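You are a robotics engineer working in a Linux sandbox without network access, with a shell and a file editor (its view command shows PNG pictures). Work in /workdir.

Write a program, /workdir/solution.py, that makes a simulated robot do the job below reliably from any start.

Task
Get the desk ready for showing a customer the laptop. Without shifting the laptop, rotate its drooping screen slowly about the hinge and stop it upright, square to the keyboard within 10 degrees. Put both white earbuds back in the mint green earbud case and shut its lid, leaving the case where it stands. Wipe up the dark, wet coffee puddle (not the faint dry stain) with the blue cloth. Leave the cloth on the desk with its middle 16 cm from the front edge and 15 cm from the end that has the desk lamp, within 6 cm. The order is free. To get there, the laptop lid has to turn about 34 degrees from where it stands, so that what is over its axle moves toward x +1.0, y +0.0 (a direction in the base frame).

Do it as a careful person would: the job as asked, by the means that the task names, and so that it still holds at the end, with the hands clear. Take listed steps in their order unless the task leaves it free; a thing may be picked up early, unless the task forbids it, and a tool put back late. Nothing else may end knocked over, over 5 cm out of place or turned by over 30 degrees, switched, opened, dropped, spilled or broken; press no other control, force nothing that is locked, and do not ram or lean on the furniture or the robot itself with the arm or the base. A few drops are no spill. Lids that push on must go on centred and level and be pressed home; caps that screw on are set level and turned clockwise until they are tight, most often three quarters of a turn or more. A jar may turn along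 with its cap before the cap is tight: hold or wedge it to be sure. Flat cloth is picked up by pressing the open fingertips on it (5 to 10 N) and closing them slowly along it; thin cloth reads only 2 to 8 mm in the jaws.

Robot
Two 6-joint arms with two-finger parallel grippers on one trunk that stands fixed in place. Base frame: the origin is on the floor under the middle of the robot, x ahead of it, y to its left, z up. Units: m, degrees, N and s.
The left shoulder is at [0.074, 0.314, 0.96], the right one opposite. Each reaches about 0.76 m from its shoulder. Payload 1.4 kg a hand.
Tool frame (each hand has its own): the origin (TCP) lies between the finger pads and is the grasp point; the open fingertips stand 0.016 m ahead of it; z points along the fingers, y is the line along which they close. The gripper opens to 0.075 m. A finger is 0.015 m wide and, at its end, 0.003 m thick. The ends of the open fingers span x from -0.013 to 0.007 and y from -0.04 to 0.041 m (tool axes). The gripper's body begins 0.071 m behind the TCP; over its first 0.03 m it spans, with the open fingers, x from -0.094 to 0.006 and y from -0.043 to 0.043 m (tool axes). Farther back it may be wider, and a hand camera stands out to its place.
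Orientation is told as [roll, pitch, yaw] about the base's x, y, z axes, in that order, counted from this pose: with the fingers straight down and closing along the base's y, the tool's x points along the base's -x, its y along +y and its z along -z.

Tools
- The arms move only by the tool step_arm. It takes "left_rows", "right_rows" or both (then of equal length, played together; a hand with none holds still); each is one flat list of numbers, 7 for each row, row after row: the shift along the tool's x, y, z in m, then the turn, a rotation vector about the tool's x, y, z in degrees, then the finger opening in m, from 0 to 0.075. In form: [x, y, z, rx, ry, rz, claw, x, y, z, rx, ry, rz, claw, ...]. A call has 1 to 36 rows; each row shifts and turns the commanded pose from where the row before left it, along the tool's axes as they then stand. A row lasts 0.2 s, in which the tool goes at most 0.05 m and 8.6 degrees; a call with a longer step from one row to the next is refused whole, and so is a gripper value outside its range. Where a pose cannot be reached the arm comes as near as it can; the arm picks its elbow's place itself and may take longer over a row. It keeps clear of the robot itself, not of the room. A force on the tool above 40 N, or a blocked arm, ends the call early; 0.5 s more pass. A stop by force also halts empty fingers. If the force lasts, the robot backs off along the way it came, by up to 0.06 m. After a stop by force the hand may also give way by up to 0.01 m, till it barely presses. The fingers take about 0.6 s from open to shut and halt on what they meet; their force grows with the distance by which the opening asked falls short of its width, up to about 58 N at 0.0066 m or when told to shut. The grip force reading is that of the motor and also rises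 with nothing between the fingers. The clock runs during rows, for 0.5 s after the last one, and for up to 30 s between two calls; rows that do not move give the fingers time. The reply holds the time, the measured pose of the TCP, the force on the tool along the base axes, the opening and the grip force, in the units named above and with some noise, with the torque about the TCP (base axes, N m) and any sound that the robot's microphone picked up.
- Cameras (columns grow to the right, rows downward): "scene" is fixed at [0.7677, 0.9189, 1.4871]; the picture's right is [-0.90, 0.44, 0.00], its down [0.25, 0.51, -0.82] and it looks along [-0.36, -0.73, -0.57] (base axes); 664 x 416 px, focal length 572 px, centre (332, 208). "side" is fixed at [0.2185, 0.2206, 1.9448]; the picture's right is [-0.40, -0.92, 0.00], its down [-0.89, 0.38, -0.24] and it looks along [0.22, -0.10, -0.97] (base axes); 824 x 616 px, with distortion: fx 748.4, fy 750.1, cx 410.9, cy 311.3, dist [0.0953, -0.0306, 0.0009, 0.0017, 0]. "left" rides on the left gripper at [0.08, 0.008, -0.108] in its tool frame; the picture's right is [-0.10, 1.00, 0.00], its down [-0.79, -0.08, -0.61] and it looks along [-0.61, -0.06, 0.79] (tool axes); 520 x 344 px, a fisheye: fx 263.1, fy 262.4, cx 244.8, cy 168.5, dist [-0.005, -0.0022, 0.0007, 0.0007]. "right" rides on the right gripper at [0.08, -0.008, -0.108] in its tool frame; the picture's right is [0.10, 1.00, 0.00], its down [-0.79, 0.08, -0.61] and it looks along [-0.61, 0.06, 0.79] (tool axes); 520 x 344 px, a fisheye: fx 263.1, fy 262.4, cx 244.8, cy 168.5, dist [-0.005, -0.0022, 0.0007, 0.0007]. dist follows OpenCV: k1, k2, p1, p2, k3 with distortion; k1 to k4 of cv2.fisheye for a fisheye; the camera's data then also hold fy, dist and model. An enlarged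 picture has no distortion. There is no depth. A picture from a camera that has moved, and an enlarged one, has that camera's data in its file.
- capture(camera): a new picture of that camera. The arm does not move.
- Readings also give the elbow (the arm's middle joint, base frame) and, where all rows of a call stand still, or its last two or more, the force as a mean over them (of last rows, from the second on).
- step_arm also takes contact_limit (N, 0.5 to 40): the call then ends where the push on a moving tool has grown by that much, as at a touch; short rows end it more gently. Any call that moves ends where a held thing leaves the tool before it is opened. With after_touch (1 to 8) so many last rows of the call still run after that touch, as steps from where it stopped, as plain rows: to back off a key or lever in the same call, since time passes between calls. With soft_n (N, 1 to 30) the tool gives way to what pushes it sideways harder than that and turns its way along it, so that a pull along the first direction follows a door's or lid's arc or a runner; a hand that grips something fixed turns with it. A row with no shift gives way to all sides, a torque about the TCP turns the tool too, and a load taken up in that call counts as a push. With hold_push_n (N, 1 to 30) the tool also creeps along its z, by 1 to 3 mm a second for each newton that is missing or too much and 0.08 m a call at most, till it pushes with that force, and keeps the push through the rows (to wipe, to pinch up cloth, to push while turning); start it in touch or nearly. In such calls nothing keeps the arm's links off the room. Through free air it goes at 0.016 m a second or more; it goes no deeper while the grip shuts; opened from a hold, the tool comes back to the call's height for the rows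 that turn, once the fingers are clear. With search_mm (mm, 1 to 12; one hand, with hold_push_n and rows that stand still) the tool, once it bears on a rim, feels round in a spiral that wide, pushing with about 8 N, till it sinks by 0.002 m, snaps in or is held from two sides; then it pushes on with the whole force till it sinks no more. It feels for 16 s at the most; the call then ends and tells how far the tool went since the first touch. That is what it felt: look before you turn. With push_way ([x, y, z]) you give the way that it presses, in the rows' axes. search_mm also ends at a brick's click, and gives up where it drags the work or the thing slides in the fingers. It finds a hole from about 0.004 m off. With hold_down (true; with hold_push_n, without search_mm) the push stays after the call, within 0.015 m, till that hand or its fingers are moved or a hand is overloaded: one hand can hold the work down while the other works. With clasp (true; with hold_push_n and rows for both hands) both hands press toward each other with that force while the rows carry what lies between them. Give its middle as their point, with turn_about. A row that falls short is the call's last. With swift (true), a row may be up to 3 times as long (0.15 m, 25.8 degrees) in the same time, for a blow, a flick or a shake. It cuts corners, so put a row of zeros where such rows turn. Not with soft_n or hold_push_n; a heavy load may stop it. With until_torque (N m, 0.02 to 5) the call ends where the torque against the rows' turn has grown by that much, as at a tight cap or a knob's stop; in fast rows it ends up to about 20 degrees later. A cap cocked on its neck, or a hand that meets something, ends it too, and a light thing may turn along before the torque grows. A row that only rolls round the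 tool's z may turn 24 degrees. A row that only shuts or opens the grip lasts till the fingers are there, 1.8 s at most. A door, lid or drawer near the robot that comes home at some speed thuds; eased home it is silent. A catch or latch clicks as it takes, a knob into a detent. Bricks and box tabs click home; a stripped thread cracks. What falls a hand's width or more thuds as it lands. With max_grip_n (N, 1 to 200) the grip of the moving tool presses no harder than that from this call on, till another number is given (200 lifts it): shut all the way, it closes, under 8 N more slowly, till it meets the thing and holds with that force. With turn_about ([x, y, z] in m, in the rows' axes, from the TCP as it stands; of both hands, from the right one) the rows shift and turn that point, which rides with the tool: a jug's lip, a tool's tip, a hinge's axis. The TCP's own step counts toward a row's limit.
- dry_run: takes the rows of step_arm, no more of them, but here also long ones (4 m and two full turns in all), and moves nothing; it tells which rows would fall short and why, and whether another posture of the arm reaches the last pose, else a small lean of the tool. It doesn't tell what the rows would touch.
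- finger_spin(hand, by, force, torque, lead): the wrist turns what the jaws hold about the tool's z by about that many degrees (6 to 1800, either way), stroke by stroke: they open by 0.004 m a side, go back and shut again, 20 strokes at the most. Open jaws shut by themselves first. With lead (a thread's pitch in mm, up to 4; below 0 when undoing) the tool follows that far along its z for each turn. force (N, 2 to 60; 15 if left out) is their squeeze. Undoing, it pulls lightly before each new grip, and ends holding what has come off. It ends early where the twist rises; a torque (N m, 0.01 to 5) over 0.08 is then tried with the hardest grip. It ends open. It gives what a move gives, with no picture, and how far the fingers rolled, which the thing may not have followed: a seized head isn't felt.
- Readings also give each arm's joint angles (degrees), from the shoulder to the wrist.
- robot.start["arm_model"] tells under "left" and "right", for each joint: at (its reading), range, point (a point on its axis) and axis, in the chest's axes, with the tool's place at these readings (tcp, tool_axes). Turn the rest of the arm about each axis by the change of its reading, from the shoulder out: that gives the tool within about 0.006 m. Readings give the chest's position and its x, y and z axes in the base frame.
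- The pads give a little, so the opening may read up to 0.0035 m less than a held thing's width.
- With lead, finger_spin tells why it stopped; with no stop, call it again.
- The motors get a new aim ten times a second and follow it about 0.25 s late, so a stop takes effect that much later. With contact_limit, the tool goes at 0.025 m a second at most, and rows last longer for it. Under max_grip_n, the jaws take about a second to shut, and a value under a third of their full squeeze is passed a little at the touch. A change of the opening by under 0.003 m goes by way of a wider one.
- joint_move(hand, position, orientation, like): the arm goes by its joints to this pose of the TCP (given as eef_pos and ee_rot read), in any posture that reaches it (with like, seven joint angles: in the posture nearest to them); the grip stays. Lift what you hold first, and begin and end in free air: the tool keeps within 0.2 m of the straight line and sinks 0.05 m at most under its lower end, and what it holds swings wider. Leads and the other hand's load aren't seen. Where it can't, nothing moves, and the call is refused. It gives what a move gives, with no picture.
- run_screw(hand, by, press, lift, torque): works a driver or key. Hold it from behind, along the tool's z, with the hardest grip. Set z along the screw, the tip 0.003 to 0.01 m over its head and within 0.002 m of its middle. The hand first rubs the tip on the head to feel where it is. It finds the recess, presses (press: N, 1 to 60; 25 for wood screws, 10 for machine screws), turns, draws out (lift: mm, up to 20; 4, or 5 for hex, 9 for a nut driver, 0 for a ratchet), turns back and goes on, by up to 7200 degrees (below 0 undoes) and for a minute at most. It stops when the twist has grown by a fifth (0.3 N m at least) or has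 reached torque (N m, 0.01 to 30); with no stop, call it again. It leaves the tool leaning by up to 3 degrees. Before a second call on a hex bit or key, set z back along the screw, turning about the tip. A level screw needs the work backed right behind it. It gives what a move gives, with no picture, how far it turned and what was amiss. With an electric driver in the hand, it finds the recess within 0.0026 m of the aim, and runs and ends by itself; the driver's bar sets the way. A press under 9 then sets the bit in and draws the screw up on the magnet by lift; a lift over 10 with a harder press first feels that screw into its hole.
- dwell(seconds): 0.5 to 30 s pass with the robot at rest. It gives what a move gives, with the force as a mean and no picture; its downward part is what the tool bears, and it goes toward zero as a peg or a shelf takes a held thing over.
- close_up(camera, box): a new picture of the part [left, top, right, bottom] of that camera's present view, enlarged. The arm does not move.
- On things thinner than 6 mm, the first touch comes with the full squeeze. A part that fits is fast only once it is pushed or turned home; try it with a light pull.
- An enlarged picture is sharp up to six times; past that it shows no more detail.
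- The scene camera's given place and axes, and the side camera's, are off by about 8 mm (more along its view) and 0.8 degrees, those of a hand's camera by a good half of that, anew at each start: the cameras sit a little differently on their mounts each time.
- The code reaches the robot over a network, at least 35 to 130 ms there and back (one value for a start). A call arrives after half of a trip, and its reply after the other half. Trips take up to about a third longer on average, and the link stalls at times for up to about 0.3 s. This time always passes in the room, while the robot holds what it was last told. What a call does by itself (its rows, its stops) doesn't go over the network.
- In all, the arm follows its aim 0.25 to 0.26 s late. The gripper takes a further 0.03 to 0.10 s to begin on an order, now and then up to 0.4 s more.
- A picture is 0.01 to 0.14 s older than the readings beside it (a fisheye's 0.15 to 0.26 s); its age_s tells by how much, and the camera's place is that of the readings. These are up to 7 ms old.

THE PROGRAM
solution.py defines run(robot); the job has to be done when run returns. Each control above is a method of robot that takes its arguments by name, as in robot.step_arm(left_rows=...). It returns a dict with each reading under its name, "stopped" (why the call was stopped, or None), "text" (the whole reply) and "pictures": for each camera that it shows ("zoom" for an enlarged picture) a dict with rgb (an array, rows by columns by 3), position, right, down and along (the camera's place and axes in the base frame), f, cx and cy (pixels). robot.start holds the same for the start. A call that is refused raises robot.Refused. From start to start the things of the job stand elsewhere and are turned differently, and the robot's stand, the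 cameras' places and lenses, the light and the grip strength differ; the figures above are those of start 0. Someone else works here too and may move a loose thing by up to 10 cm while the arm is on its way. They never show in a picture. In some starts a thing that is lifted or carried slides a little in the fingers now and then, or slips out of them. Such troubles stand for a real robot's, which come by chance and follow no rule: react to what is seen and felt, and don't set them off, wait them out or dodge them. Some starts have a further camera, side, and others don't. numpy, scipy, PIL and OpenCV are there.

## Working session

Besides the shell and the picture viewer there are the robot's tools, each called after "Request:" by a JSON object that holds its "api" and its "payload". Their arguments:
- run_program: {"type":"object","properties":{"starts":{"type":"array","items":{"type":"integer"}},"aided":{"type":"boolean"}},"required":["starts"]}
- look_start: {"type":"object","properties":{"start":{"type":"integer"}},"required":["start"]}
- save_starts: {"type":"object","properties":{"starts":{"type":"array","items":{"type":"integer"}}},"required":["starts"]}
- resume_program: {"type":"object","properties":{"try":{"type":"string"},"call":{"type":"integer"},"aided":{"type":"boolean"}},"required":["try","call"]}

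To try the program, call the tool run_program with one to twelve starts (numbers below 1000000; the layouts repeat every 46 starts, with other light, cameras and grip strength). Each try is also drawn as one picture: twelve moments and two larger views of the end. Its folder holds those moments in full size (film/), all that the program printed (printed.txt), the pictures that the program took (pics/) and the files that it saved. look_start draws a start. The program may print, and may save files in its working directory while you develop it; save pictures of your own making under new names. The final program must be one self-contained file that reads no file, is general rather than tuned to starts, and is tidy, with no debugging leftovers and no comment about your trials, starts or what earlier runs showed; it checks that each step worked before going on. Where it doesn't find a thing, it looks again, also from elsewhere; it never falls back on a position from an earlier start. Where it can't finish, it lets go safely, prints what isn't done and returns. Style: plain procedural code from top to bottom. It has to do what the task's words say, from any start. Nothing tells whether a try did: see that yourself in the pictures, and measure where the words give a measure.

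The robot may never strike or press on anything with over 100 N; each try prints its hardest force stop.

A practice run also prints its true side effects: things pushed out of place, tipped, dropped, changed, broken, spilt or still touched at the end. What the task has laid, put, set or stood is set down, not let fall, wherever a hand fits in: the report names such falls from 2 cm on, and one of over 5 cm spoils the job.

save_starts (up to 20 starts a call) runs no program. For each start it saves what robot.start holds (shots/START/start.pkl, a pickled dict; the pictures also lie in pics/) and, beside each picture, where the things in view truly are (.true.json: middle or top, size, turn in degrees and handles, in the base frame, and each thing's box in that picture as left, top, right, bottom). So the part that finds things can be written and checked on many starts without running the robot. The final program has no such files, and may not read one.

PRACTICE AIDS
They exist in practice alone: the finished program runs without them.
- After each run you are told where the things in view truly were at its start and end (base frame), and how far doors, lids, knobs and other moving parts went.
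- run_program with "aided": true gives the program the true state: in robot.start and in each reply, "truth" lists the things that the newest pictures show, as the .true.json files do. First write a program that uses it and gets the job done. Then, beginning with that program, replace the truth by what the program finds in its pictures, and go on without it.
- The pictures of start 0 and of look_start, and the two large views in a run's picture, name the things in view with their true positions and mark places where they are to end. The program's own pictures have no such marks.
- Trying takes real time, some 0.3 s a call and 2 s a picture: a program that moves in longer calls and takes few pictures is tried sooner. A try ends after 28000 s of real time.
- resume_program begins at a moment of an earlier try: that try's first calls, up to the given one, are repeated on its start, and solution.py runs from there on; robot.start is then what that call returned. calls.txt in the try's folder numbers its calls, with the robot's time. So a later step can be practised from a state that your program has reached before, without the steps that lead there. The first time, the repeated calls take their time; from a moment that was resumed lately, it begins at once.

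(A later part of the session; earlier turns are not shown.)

```bash
cd /workdir; wc -l src/*.py dev/*.py; cat src/10_head.py src/20_arm.py
```

```text
    77 src/10_head.py
   145 src/20_arm.py
   193 src/30_move.py
   137 src/40_sight.py
   355 src/50_find.py
   125 src/60_laptop.py
   269 src/70_buds.py
    44 dev/base0.py
    41 dev/cam.py
    24 dev/col1.py
   108 dev/devlib.py
     9 dev/e_b.py
    27 dev/e_cloth.py
    15 dev/e_fric.py
    73 dev/e_hard.py
    26 dev/e_lid.py
    17 dev/e_look.py
    26 dev/e_tmp.py
    35 dev/feas.py
     2 dev/fr1.py
    20 dev/kin0.py
     8 dev/lay.py
     8 dev/o1.py
    14 dev/o2.py
    34 dev/off.py
    53 dev/reg1.py
    14 dev/sheet.py
     7 dev/show.py
    11 dev/summ.py
     9 dev/t1.py
    19 dev/t10.py
    14 dev/t11.py
    50 dev/t2.py
    12 dev/t3.py
    20 dev/t4.py
    33 dev/t5.py
    15 dev/t6.py
     8 dev/t7.py
    10 dev/t8.py
    20 dev/t9.py
    18 dev/tile.py
    14 dev/tr.py
  2159 total
"""Get the desk ready: laptop screen upright, earbuds in their shut case, puddle wiped, cloth put by."""
import itertools

import cv2
import numpy as np
from scipy import ndimage
from scipy.optimize import least_squares
from scipy.spatial.transform import Rotation

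HANDS = ("left", "right")
UP = np.array([0.0, 0.0, 1.0])
DESK_Z = 0.75
OPEN = 0.075

now = {}             # the newest readings
aim = {}             # each hand's wanted pose
sent = {}            # the pose last sent to each hand's motors
pressing = {}        # the force that each hand was last told to exert
jaws = {}            # the opening asked of each gripper
holding = {}         # for a hand that holds something: the pose in which it took it
lenses = {}          # each camera's data
camera_in_hand = {}  # the given place and axes of each hand's camera, in tool axes
mount = {}           # how far each hand's camera truly sits from that place
world = {}           # the things found so far


class Trouble(Exception):
    """A step could not be finished."""


# ---------------------------------------------------------------- geometry

def turn(axis, degrees):
    """Rotation matrices about one axis (0, 1, 2 for x, y, z) for any array of angles."""
    a = np.radians(np.asarray(degrees, float))
    i, j = (axis + 1) % 3, (axis + 2) % 3
    R = np.zeros(a.shape + (3, 3))
    R[..., axis, axis] = 1
    R[..., i, i] = R[..., j, j] = np.cos(a)
    R[..., j, i] = np.sin(a)
    R[..., i, j] = -np.sin(a)
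    return R


def heading(degrees):
    return turn(2, degrees)[..., 0]


def bearing(v):
    return np.degrees(np.arctan2(v[..., 1], v[..., 0]))


def wrap(degrees, period=360):
    return (degrees + period / 2) % period - period / 2


def apply(R, v):
    return np.einsum("...ij,...j->...i", R, v)


def at_height(p, z):
    return np.array([p[0], p[1], z])


def apart(a, b):
    return float(np.hypot(a[0] - b[0], a[1] - b[1]))


def grid(*ranges):
    """Every combination of the given values, as one flat array for each range."""
    return [g.ravel().astype(float) for g in np.meshgrid(*ranges, indexing="ij")]


def attitude(azimuth, tilt, lean=0.0):
    """Tool axes: fingers down, tilted toward the azimuth (the camera stays behind), leant to its left."""
    return turn(2, azimuth) @ turn(1, -np.asarray(tilt)) @ turn(0, lean) @ np.diag([-1.0, 1.0, -1.0])


# ---------------------------------------------------------------- the arms' kinematics and room to move

SHOULDER = {"left": np.array([0.06, 0.3, 0.96]), "right": np.array([0.06, -0.3, 0.96])}
SHOULDER_OUT, UPPER_ARM, FOREARM, FOREARM_KINK, WRIST = 0.02, 0.264, 0.2522, 13.76, 0.074
WRIST_TO_TCP = np.array([0.044, 0.0, 0.1663])
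JOINT_LOW = np.array([-140, -80, 0, -86, -72, -115])
JOINT_HIGH = np.array([140, 112, 158, 86, 72, 115])
JOINT_STIFFNESS = np.array([80, 80, 80, 10, 10, 10])
JOINT_FRICTION = np.array([0.25, 0.95, 0.55, 0.43, 0.31, 0.3])
BASE_PLATE = (np.array([0.05, 0.0, 0.84]), np.eye(3), np.array([0.12, 0.42, 0.03]))
TIP = np.array([0.0005, 0.0, 0.016])
FINGER_OUTLINE = np.array([(x, y, z) for z, xs, ys in ((0.017, (-0.006, 0.007), (-0.001, 0.004)),
                                                       (-0.008, (-0.035, 0.008), (-0.001, 0.009)),
                                                       (-0.05, (-0.08, 0.009), (-0.001, 0.03))) for x in xs for y in ys])


def solve_joints(hand, p, R):
    """Joint angles for poses, and the degrees left to the nearest limit (below 0: out of reach)."""
    w = p - apply(R, WRIST_TO_TCP) - SHOULDER[hand]
    swing = bearing(w)
    x, z = (apply(turn(2, -swing), np.broadcast_to(R[..., i], w.shape)) for i in (0, 2))
    pitch = np.arctan2(-z[..., 2], z[..., 0])
    level = -turn(1, np.degrees(pitch))[..., 2]
    roll = np.arctan2((x * np.cross(z, level)).sum(-1), (x * level).sum(-1))
    out = np.hypot(w[..., 0], w[..., 1]) - SHOULDER_OUT - WRIST * np.cos(pitch)
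    rise = w[..., 2] + WRIST * np.sin(pitch)
    cosine = (out ** 2 + rise ** 2 - UPPER_ARM ** 2 - FOREARM ** 2) / (2 * UPPER_ARM * FOREARM)
    bend = np.arccos(np.clip(cosine, -1, 1))
    lift = np.arctan2(out, rise) - np.arctan2(FOREARM * np.sin(bend), UPPER_ARM + FOREARM * np.cos(bend))
    nod = pitch - lift - bend + np.radians(90 - FOREARM_KINK)
    q = np.stack([np.radians(swing), lift, bend, nod, np.arcsin(np.clip(z[..., 1], -1, 1)), roll], -1)
    q = np.degrees(q)
    slack = np.minimum(q - JOINT_LOW, JOINT_HIGH - q).min(-1)
    return q, np.minimum(slack, (0.95 - cosine) * 100)


def arm_shape(hand, q):
    """The TCP, the tool's axes and points along the forearm and wrist for joint angles."""
    plane = turn(2, q[..., 0])
    upper = plane @ turn(1, q[..., 1])
    fore = upper @ turn(1, q[..., 2])
    link = fore @ turn(1, q[..., 3] + FOREARM_KINK - 90)
    elbow = SHOULDER[hand] + SHOULDER_OUT * plane[..., 0] + UPPER_ARM * upper[..., 2]
    wrist = elbow + FOREARM * fore[..., 2]
    centre = wrist + WRIST * link[..., 0]
    R = link @ turn(2, q[..., 4]) @ turn(0, q[..., 5]) @ turn(1, 90)
    links = [elbow + (wrist - elbow) * s for s in (0, 0.33, 0.67, 1)] + [centre, centre + 0.045 * link[..., 2]]
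    return centre + apply(R, WRIST_TO_TCP), R, np.stack(links, -2)


def hand_balls(opening):
    """Balls (x, y, z, radius in tool axes) that fill the fingers, and those of the body and camera."""
    blade = [(0.003, 0.013), (-0.004, 0.012), (0.002, 0.001), (-0.013, 0.002), (0.001, -0.012), (-0.023, -0.009),
             (0.0, -0.027), (-0.02, -0.027), (-0.037, -0.023), (-0.058, -0.038)]
    fingers = [(x, side * (opening / 2 + r), z, r) for x, z in blade for side in (-1, 1)
               for r in [0.002 + 0.12 * (0.013 - z)]]
    body = [(x, side * y, z, r) for x in (-0.008, -0.032, -0.056, -0.081) for side in (-1, 1)
            for y, z, r in ((opening / 2 + 0.014, -0.056, 0.016), (0.028, -0.074, 0.017))]
    body += [(-0.044, 0, -0.105, 0.034), (-0.044, 0, -0.14, 0.034), (-0.085, 0, -0.1, 0.018),
             (0.092, 0, -0.118, 0.021)] + [(x, 0, -0.12, 0.012) for x in (0.005, 0.025, 0.045, 0.065)]
    return np.array(fingers), np.array(body)


def tip_depth(R, opening):
    """How far the lowest corner of the fingertips lies under the TCP."""
    corners = np.array([TIP + [x, y * (opening / 2 + 0.002), 0] for x in (-0.005, 0.005) for y in (-1, 1)])
    return -(R[..., 2, :] @ corners.T).min(-1)


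def gap_to_boxes(points, radii, boxes):
    """The smallest gap between balls (second last axis) and boxes given as (middle, axes, half sizes)."""
    gap = np.full(points.shape[:-2], 1.0)
    for middle, axes, half in boxes:
        d = np.abs((points - middle) @ axes) - half
        outside = np.linalg.norm(np.maximum(d, 0), axis=-1) + np.minimum(d.max(-1), 0)
        gap = np.minimum(gap, (outside - radii).min(-1))
    return gap


def placed(balls, p, R):
    return p[..., None, :] + balls[:, :3] @ np.swapaxes(R, -1, -2)


def clearance(hand, p, R, opening, touch=()):
    """The gap between the arm and everything known; the fingers alone may meet the things named in touch."""
    things = obstacles()
    links = arm_shape(hand, solve_joints(hand, p, R)[0])[2]
    p = np.broadcast_to(p, links.shape[:-2] + (3,))
    fingers, body = hand_balls(opening)
    other = HANDS[hand == "left"]
    other_links = arm_shape(other, solve_joints(other, *aim[other])[0])[2]
    robot_parts = [BASE_PLATE, (SHOULDER[hand] - 0.01 * UP, np.eye(3), np.full(3, 0.045))]
    robot_parts += [(c, np.eye(3), np.full(3, 0.05)) for c in other_links[1:5]]
    robot_parts.append((aim[other][0] - 0.06 * aim[other][1][:, 2], aim[other][1], np.array([0.11, 0.07, 0.08])))
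    everything = robot_parts + [box for boxes in things.values() for box in boxes]
    untouchable = robot_parts + [box for name, boxes in things.items() if name not in touch for box in boxes]
    return np.minimum.reduce([gap_to_boxes(placed(fingers, p, R), fingers[:, 3], untouchable),
                              gap_to_boxes(placed(body, p, R), body[:, 3] + 0.004, everything),
                              gap_to_boxes(links, 0.045, everything)])


def best_pose(hand, points, axes, cost, opening, touch=(), room=0.015):
    """The cost and index of the best candidate. Each has its axes and, down the first axis, the points to pass."""
    slack = solve_joints(hand, points, axes)[1].min(0)
    fit = np.flatnonzero((slack > 0.5) & np.isfinite(cost))
    if not len(fit):
        return np.inf, 0
    gap = np.minimum(*(clearance(hand, p[fit], axes[fit], opening, touch) for p in (points[0], points[-1])))
    cost = cost[fit] + (np.maximum(6 - slack[fit], 0) / 3) ** 2 + (4 * np.maximum(1 - gap / room, 0)) ** 2
    cost[gap < 0.2 * room] = np.inf
    return cost.min(), fit[cost.argmin()]


# ---------------------------------------------------------------- the shapes of the things

LAPTOP_WIDTH, HINGE_Z = 0.275, 0.767
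DISPLAY = np.array([(-0.003, -0.133, 0.0), (-0.003, 0.133, 0.0), (-0.179, 0.133, 0.0), (-0.179, -0.133, 0.0)])
TUB_HALF, TUB_RIM_Z, TUB_TO_HINGE, LID_LENGTH = 0.025, 0.763, 0.026, 0.051
BUD_Z, BUD_STEM, BUD_OPENING = DESK_Z + 0.0056, 0.022, 0.034


def lid_axes(yaw, angle):
    """A lid's axes: x from its free edge to the hinge, y along the hinge, z out of its back."""
    return turn(2, yaw) @ turn(1, angle)


def obstacles():
    """Boxes round the things found so far, by name."""
    things = {"desk": [(np.array([0.0, 0.0, DESK_Z - 0.5]), np.eye(3), np.array([3, 3, 0.5]))]}
    if "laptop" in world:
        hinge, yaw, angle = (world["laptop"][k] for k in ("at", "yaw", "angle"))
        axes, half = lid_axes(yaw, angle), LAPTOP_WIDTH / 2 + 0.008
        things["laptop"] = [(hinge - heading(yaw) * 0.09 - 0.008 * UP, turn(2, yaw), np.array([0.105, half, 0.009]))]
        things["screen"] = [(hinge - axes[:, 0] * 0.095, axes, np.array([0.1, half, 0.012]))]
    if "case" in world:
        middle, yaw, angle = (world["case"][k] for k in ("at", "yaw", "angle"))
        axes, hinge = lid_axes(yaw, angle), middle + heading(yaw) * TUB_TO_HINGE
        things["tub"] = [(middle - 0.007 * UP, turn(2, yaw), np.array([TUB_HALF, TUB_HALF, 0.007]))]
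        things["ring"] = [(middle - heading(yaw) * 0.04 - 0.009 * UP, turn(2, yaw), np.array([0.016, 0.012, 0.004]))]
        things["lid"] = [(hinge + axes @ [-0.026, 0, 0.006], axes, np.array([0.026, TUB_HALF, 0.006]))]
    for i, bud in enumerate(world.get("buds", [])):
        things[i] = [(bud["at"] + heading(bud["yaw"]) * 0.008, turn(2, bud["yaw"]), np.array([0.014, 0.006, 0.006]))]
    return things
```

```bash
cd /workdir; cat src/30_move.py src/40_sight.py
```

```text
# ---------------------------------------------------------------- moving

def measured(hand):
    R = Rotation.from_euler("xyz", now[hand + "_ee_rot"], degrees=True).as_matrix()
    return np.array(now[hand + "_eef_pos"]), R @ attitude(0, 0)


def send(robot, hand, joints, opening=None, **options):
    """Play a row for each set of joint angles, or several where one would be too long."""
    if opening is not None:
        jaws[hand] = opening
    before, steps = solve_joints(hand, *sent[hand])[0], []
    for q in joints:
        p, R, _ = arm_shape(hand, np.array([before, q]))
        size = max(np.linalg.norm(p[1] - p[0]) / 0.044, Rotation.from_matrix(R[0].T @ R[1]).magnitude() / np.radians(7.8))
        steps += list(np.linspace(before, q, int(size) + 2)[1:])
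        before = q
    points, axes, _ = arm_shape(hand, np.array(steps))
    for first in range(0, len(points), 36):
        rows = []
        for p, R in zip(points[first:first + 36], axes[first:first + 36]):
            p0, R0 = sent[hand]
            rows += [*(R0.T @ (p - p0)), *Rotation.from_matrix(R0.T @ R).as_rotvec(degrees=True), jaws[hand]]
            sent[hand] = (p, R)
        now.update(robot.step_arm(**{hand + "_rows": [float(v) for v in rows]}, **options))
        if now["stopped"]:
            aim[hand] = sent[hand] = measured(hand)
            pressing[hand] = np.zeros(3)
            raise Trouble("the %s arm stopped early (%s)" % (hand, now["stopped"]))


def give_under(hand, q, force):
    """The degrees by which the soft joints give while the tool pushes with a force."""
    moved = arm_shape(hand, q + 0.01 * np.eye(6))[0] - arm_shape(hand, q)[0]
    return np.degrees(moved / np.radians(0.01) @ force / JOINT_STIFFNESS)


def follow(robot, hand, points, axes, force=np.zeros(3), **options):
    """Lead the tool through poses, with the command ahead by the joints' friction and by the force to exert."""
    before = solve_joints(hand, *measured(hand))[0]
    lead = solve_joints(hand, *sent[hand])[0] - before
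    joints = []
    for p, R, push in zip(points, axes, np.broadcast_to(force, np.shape(points))):
        q = solve_joints(hand, p, R)[0]
        lead = np.clip(lead + 3 * (q - before), -JOINT_FRICTION, JOINT_FRICTION)
        joints.append(q + lead + give_under(hand, q, push))
        before = q
    aim[hand], pressing[hand] = (points[-1], axes[-1]), push
    send(robot, hand, joints, **options)


def slide(robot, hand, p, R=None, step=0.012, rest=0, force=np.zeros(3), **options):
    """Move along a straight line while the force changes gradually, then stand still for some rows."""
    (p0, R0), force0 = aim[hand], pressing.get(hand, np.zeros(3))
    twist = np.zeros(3) if R is None else Rotation.from_matrix(R @ R0.T).as_rotvec()
    way = np.linalg.norm(p - p0) + 0.002 * np.linalg.norm(force - force0)
    count = int(np.ceil(max(way / step, np.degrees(np.linalg.norm(twist)) / 5, 1)))
    share = np.minimum(np.arange(1, count + rest + 1) / count, 1)[:, None]
    follow(robot, hand, p0 + share * (p - p0), Rotation.from_rotvec(share * twist).as_matrix() @ R0,
           force0 + share * (force - force0), **options)


def shift(robot, hand, by, **options):
    slide(robot, hand, aim[hand][0] + by, **options)


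def touch_down(robot, hand, p, R, newtons):
    """Land gently, going deeper till something bears the push. Returns p at the height of that touch."""
    for _ in range(4):
        slide(robot, hand, p, R, step=0.003, rest=1, force=-newtons * UP)
        sunk, p = p[2] - measured(hand)[0][2], at_height(p, measured(hand)[0][2])
        if sunk < 0.0005 * newtons:
            break
    return p


def set_jaws(robot, hand, opening, rows=3, **options):
    """Open or shut the fingers with the arm at rest, and return the opening that they reach."""
    send(robot, hand, [solve_joints(hand, *sent[hand])[0]] * rows, opening, **options)
    return now[hand + "_gripper_width"]


def settle(robot, hand, within=0.0012):
    """Work against friction until the reading shows the TCP at its aim."""
    p, R = aim[hand]
    wanted = solve_joints(hand, p, R)[0]
    for _ in range(5):
        if np.linalg.norm(measured(hand)[0] - p) < within:
            return
        q = solve_joints(hand, *measured(hand))[0]
        miss, lead = wanted - q, solve_joints(hand, *sent[hand])[0] - q
        lead = np.where(lead * np.sign(miss) > 0.7 * JOINT_FRICTION, lead,
                        np.clip(lead + 6 * miss, -0.7 * JOINT_FRICTION, 0.7 * JOINT_FRICTION))
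        send(robot, hand, [wanted + np.clip(lead, -2 * JOINT_FRICTION, 2 * JOINT_FRICTION)] * 2)


def nearest_joints(hand, p, R):
    return np.clip(solve_joints(hand, p, R)[0], JOINT_LOW + [1, 1, 19, 1, 1, 1], JOINT_HIGH - 1)


def trace(hand, waypoints, count=30):
    """Poses along straight lines in joint space."""
    q = np.vstack([np.linspace(a, b, count) for a, b in zip(waypoints, waypoints[1:])])
    p, R, _ = arm_shape(hand, q)
    twist = np.linalg.norm(Rotation.from_matrix(R[1:] @ R[:-1].transpose(0, 2, 1)).as_rotvec(), axis=1)
    way = np.maximum(np.linalg.norm(np.diff(p, axis=0), axis=1), 0.25 * twist)
    return q, p, R, np.concatenate([[0], np.cumsum(way + 1e-9)])


def plan_way(hand, p, R, opening, room, rise):
    """The lowest, most direct joint path to a pose that keeps clear of everything known."""
    p0, R0 = aim[hand]
    q0, q1 = solve_joints(hand, p0, R0)[0], nearest_joints(hand, p, R)
    heights = [h for h in (0, 0.02, 0.045, 0.08, 0.13, 0.2) if h >= rise]
    detours = [np.zeros(3)] + [r * heading(a) for r in (0.06, 0.12, 0.2) for a in range(0, 360, 60)]
    options = sorted(itertools.product(heights, heights, detours),
                     key=lambda o: o[0] + o[1] + 0.5 * max(o[0], o[1]) + 0.6 * np.linalg.norm(o[2]))
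    best, best_lack = None, np.inf
    for up0, up1, detour in options:
        a, b = nearest_joints(hand, p0 + up0 * UP, R0), nearest_joints(hand, p + up1 * UP, R)
        middle, middle_axes, _ = arm_shape(hand, (a + b) / 2)
        waypoints = [q0, a, nearest_joints(hand, middle + detour, middle_axes), b, q1]
        _, points, axes, way = trace(hand, waypoints, 14)
        gap = clearance(hand, points, axes, opening)
        needed = np.minimum(room, np.minimum(gap[0] + 0.15 * way, gap[-1] + 0.15 * (way[-1] - way)) - 0.002)
        lack = (needed - gap).max()
        if lack < best_lack:
            best, best_lack = waypoints, lack
        if lack <= 0:
            break
    if best_lack > 0.6 * room:
        raise Trouble("no clear way for the %s arm" % hand)
    return best


def travel(robot, hand, p, R, opening=None, step=0.032, room=0.03, rise=0.0):
    """Go to a pose through free air, easing in and out."""
    widest = max(jaws[hand], opening or 0, now[hand + "_gripper_width"])
    q, _, _, way = trace(hand, plan_way(hand, p, R, widest, room, rise))
    count = int(np.ceil(way[-1] / step * 1.25)) + 1
    pace = np.minimum(np.minimum(np.arange(1, count + 1), np.arange(count, 0, -1)), 1 + count / 8)
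    marks = np.cumsum(pace) / pace.sum() * way[-1]
    points, axes, _ = arm_shape(hand, np.stack([np.interp(marks, way, joint) for joint in q.T], -1))
    follow(robot, hand, points, axes, opening=opening)


def posture(hand, swing, reach, z, tilt):
    """A pose in the arm's own upright plane."""
    return at_height(SHOULDER[hand] + reach * heading(swing), z), attitude(swing, tilt)


def park(robot, hand):
    """Put an arm aside, where it neither hides the work nor is in the other's way."""
    p, R = posture(hand, world["desk"]["yaw"] + (80 if hand == "left" else -80), 0.28, 0.96, 10)
    if np.linalg.norm(aim[hand][0] - p) > 0.01:
        travel(robot, hand, p, R, OPEN, room=0.05)


def make_room(robot, hand):
    park(robot, HANDS[hand == "left"])


def overlook(robot, hand, point, height):
    """Hold a hand at some height, with its fingers pointing at a place. Returns whether it could."""
    make_room(robot, hand)
    swing, tilt = grid(np.arange(-90, 91, 15), np.arange(-20, 51, 5))
    R = attitude(bearing(point - SHOULDER[hand]) + swing, tilt)
    p = point + R[:, :, 2] * height / R[:, 2:, 2]
    cost, k = best_pose(hand, p[None], R, (swing / 60) ** 2 + (tilt / 20) ** 2, OPEN, room=0.04)
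    if np.isfinite(cost):
        travel(robot, hand, p[k], R[k], OPEN, room=0.045)
    return np.isfinite(cost)


def set_down(robot, hand, p, R):
    """Lower what a hand holds to a pose at the desk, and let it go."""
    travel(robot, hand, p + max(aim[hand][0][2] - p[2], 0.03) * UP, R, room=0.02)
    slide(robot, hand, p + 0.003 * UP, R, step=0.008)
    set_jaws(robot, hand, now[hand + "_gripper_width"] + 0.02)
    del holding[hand]
    shift(robot, hand, 0.06 * UP)


def let_go(robot):
    """Put back whatever the hands still hold, and lift them clear of the desk."""
    for hand in HANDS:
        if hand in holding and now[hand + "_gripper_width"] > 0.0015:
            set_down(robot, hand, *holding[hand])
        holding.pop(hand, None)
        p, R = aim[hand]
        if p[2] < DESK_Z + 0.09:
            slide(robot, hand, at_height(p, DESK_Z + 0.09), R, step=0.008)


# ---------------------------------------------------------------- pictures

def project(view, points):
    """Pixel positions of points; far outside the picture for those that the camera cannot see."""
    x, y, z = np.moveaxis((points - view["position"]) @ view["axes"], -1, 0)
    k = view.get("dist", np.zeros(5))
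    if view.get("model") == "fisheye":
        r = np.hypot(x, y) + 1e-9
        angle = np.arctan2(r, z)
        scale = angle * np.polyval([k[3], k[2], k[1], k[0], 1], angle ** 2) / r
        a, b, visible = x * scale, y * scale, angle < 1.0
    else:
        a, b = x / np.maximum(z, 1e-3), y / np.maximum(z, 1e-3)
        r2 = a * a + b * b
        scale, visible = np.polyval([k[4], k[1], k[0], 1], r2), (z > 1e-3) & (r2 < 1.2)
        a, b = (a * scale + 2 * k[2] * a * b + k[3] * (r2 + 2 * a * a),
                b * scale + 2 * k[3] * a * b + k[2] * (r2 + 2 * b * b))
    pixels = np.stack([view["f"] * a + view["cx"], view.get("fy", view["f"]) * b + view["cy"]], -1)
    return np.where(visible[..., None], pixels, -9999.0)


def rays(view, pixels):
    """Unit directions in which pixels look."""
    K = np.array([[view["f"], 0, view["cx"]], [0, view.get("fy", view["f"]), view["cy"]], [0, 0, 1.0]])
    undistort = cv2.fisheye.undistortPoints if view.get("model") == "fisheye" else cv2.undistortPoints
    flat = undistort(np.array(pixels, float).reshape(-1, 1, 2), K, np.array(view.get("dist", np.zeros(5)), float))
    d = np.column_stack([flat[:, 0], np.ones(len(flat))]) @ view["axes"].T
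    return d / np.linalg.norm(d, axis=1, keepdims=True)


def on_level(eye, point, z):
    """Where the line of sight from the eye through a point meets a height."""
    return eye + (point - eye) * (z - eye[2]) / (point[..., 2:] - eye[2])


def box_corners(middle, axes, half):
    return middle + (np.array(list(itertools.product((-1, 1), repeat=3))) * half) @ axes.T


def cover(mask, view, points):
    """Mark the outline of a convex body in a mask."""
    pixels = project(view, points)
    pixels = pixels[pixels[:, 0] > -9999]
    if len(pixels) > 2:
        cv2.fillConvexPoly(mask, cv2.convexHull(np.round(pixels).astype(np.int32)), 1)


def own_parts(view):
    """The pixels in which the robot sees itself."""
    mask = np.zeros(view["rgb"].shape[:2], np.uint8)
    ring = heading(np.arange(0, 360, 30)) @ view["axes"].T
    for y in np.linspace(-0.35, 0.35, 6):
        cover(mask, view, box_corners(BASE_PLATE[0] + [0, y, 0], np.eye(3), np.array([0.13, 0.08, 0.04])))
    for hand in HANDS:
        p, R = measured(hand)
        fingers, body = hand_balls(now[hand + "_gripper_width"])
        if hand == view["camera"]:
            for side in (-1, 1):
                shape = FINGER_OUTLINE + [0, now[hand + "_gripper_width"] / 2, 0]
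                for part in (shape[:8], shape[4:]):
                    cover(mask, view, p + (part * [1, side, 1]) @ R.T)
            if hand in holding:
                cover(mask, view, box_corners(p + R @ [0, 0, 0.011], R, np.array([0.024, 0.008, 0.008])))
            mask[max(int(project(view, p + R @ [0.007, 0, -0.05])[1]), 0):] = 1
            continue
        links = np.vstack([SHOULDER[hand] - 0.05 * UP, arm_shape(hand, solve_joints(hand, p, R)[0])[2]])
        for a, b in zip(links, links[1:]):
            cover(mask, view, np.vstack([a + 0.06 * ring, b + 0.06 * ring]))
        for ball in np.vstack([fingers, body]):
            cover(mask, view, p + R @ ball[:3] + (ball[3] + 0.015) * ring)
    return mask


def lens_axes(picture):
    return np.column_stack([picture[k] for k in ("right", "down", "along")])


def read_picture(camera, picture):
    """A view: the camera's data, and for each pixel its brightness and colour against the grey desk."""
    view = dict(picture, camera=camera, axes=lens_axes(picture))
    view["position"] = np.array(picture["position"], float)
    if camera in HANDS:
        view["hand"] = (*measured(camera), now[camera + "_gripper_width"])
        view["position"] += view["hand"][1] @ mount.get(camera, np.zeros(3))
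    view["clear"] = 1 - own_parts(view)
    rgb = picture["rgb"].astype(np.float32) + 3
    level = rgb.mean(-1)
    grey = (np.ptp(rgb, axis=-1) < 0.16 * level) & (level > 45) & (level < 190) & (view["clear"] > 0)
    rgb /= np.median(rgb[grey], 0) if grey.any() else 100
    level = rgb.mean(-1)
    red, blue = ((rgb[..., i] - rgb[..., 1]) / (level + 0.04) for i in (0, 2))
    view["layers"] = np.dstack([level, red, blue, view["clear"]]).astype(np.float32)
    return view


def capture(robot, camera):
    lenses[camera] = robot.capture(camera=camera)["pictures"][camera]
    return read_picture(camera, lenses[camera])


def close_up(robot, camera, at, half):
    """An enlarged view of the surroundings of a point, or None where the camera does not look that way."""
    lens = dict(lenses[camera], axes=lens_axes(lenses[camera]))
    if camera in HANDS:
        p, R = measured(camera)
        lens.update(position=p + R @ camera_in_hand[camera][0], axes=R @ camera_in_hand[camera][1])
    size = np.array(lens["rgb"].shape[1::-1])
    middle = project(lens, at)
    if not np.all((middle > 0) & (middle < size)):
        return None
    shape = np.ones(2) if camera in HANDS else size / size[1]
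    reach = shape * min(half * lens["f"] / np.linalg.norm(at - lens["position"]), size[1] / 2 - 1)
    middle = np.clip(middle, reach, size - reach)
    reply = robot.close_up(camera=camera, box=[int(v) for v in (*(middle - reach), *(middle + reach))])
    return read_picture(camera, reply["pictures"]["zoom"])


def sample(view, points):
    """Brightness, redness, blueness and whether the sight is clear, at points in space."""
    pixels = project(view, points).astype(np.float32)
    flat = pixels.reshape(-1, pixels.shape[-2], 2)
    values = cv2.remap(view["layers"], flat[..., 0], flat[..., 1], cv2.INTER_LINEAR).reshape(pixels.shape[:-1] + (4,))
    return values[..., 0], values[..., 1], values[..., 2], values[..., 3] > 0.99


def level_points(origin, yaw, xs, ys, z=DESK_Z):
    """A level grid of points, with rows along the yaw and columns to its left."""
    return at_height(origin, z) + xs[:, None, None] * heading(yaw) + ys[None, :, None] * heading(yaw + 90)


def blobs(mask, least):
    """The connected parts of a mask that have some least number of pixels, largest first."""
    count, labels, stats, _ = cv2.connectedComponentsWithStats(mask.astype(np.uint8))
    areas = stats[:, cv2.CC_STAT_AREA]
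    return [labels == i for i in sorted(range(1, count), key=lambda i: -areas[i]) if areas[i] >= least]
```

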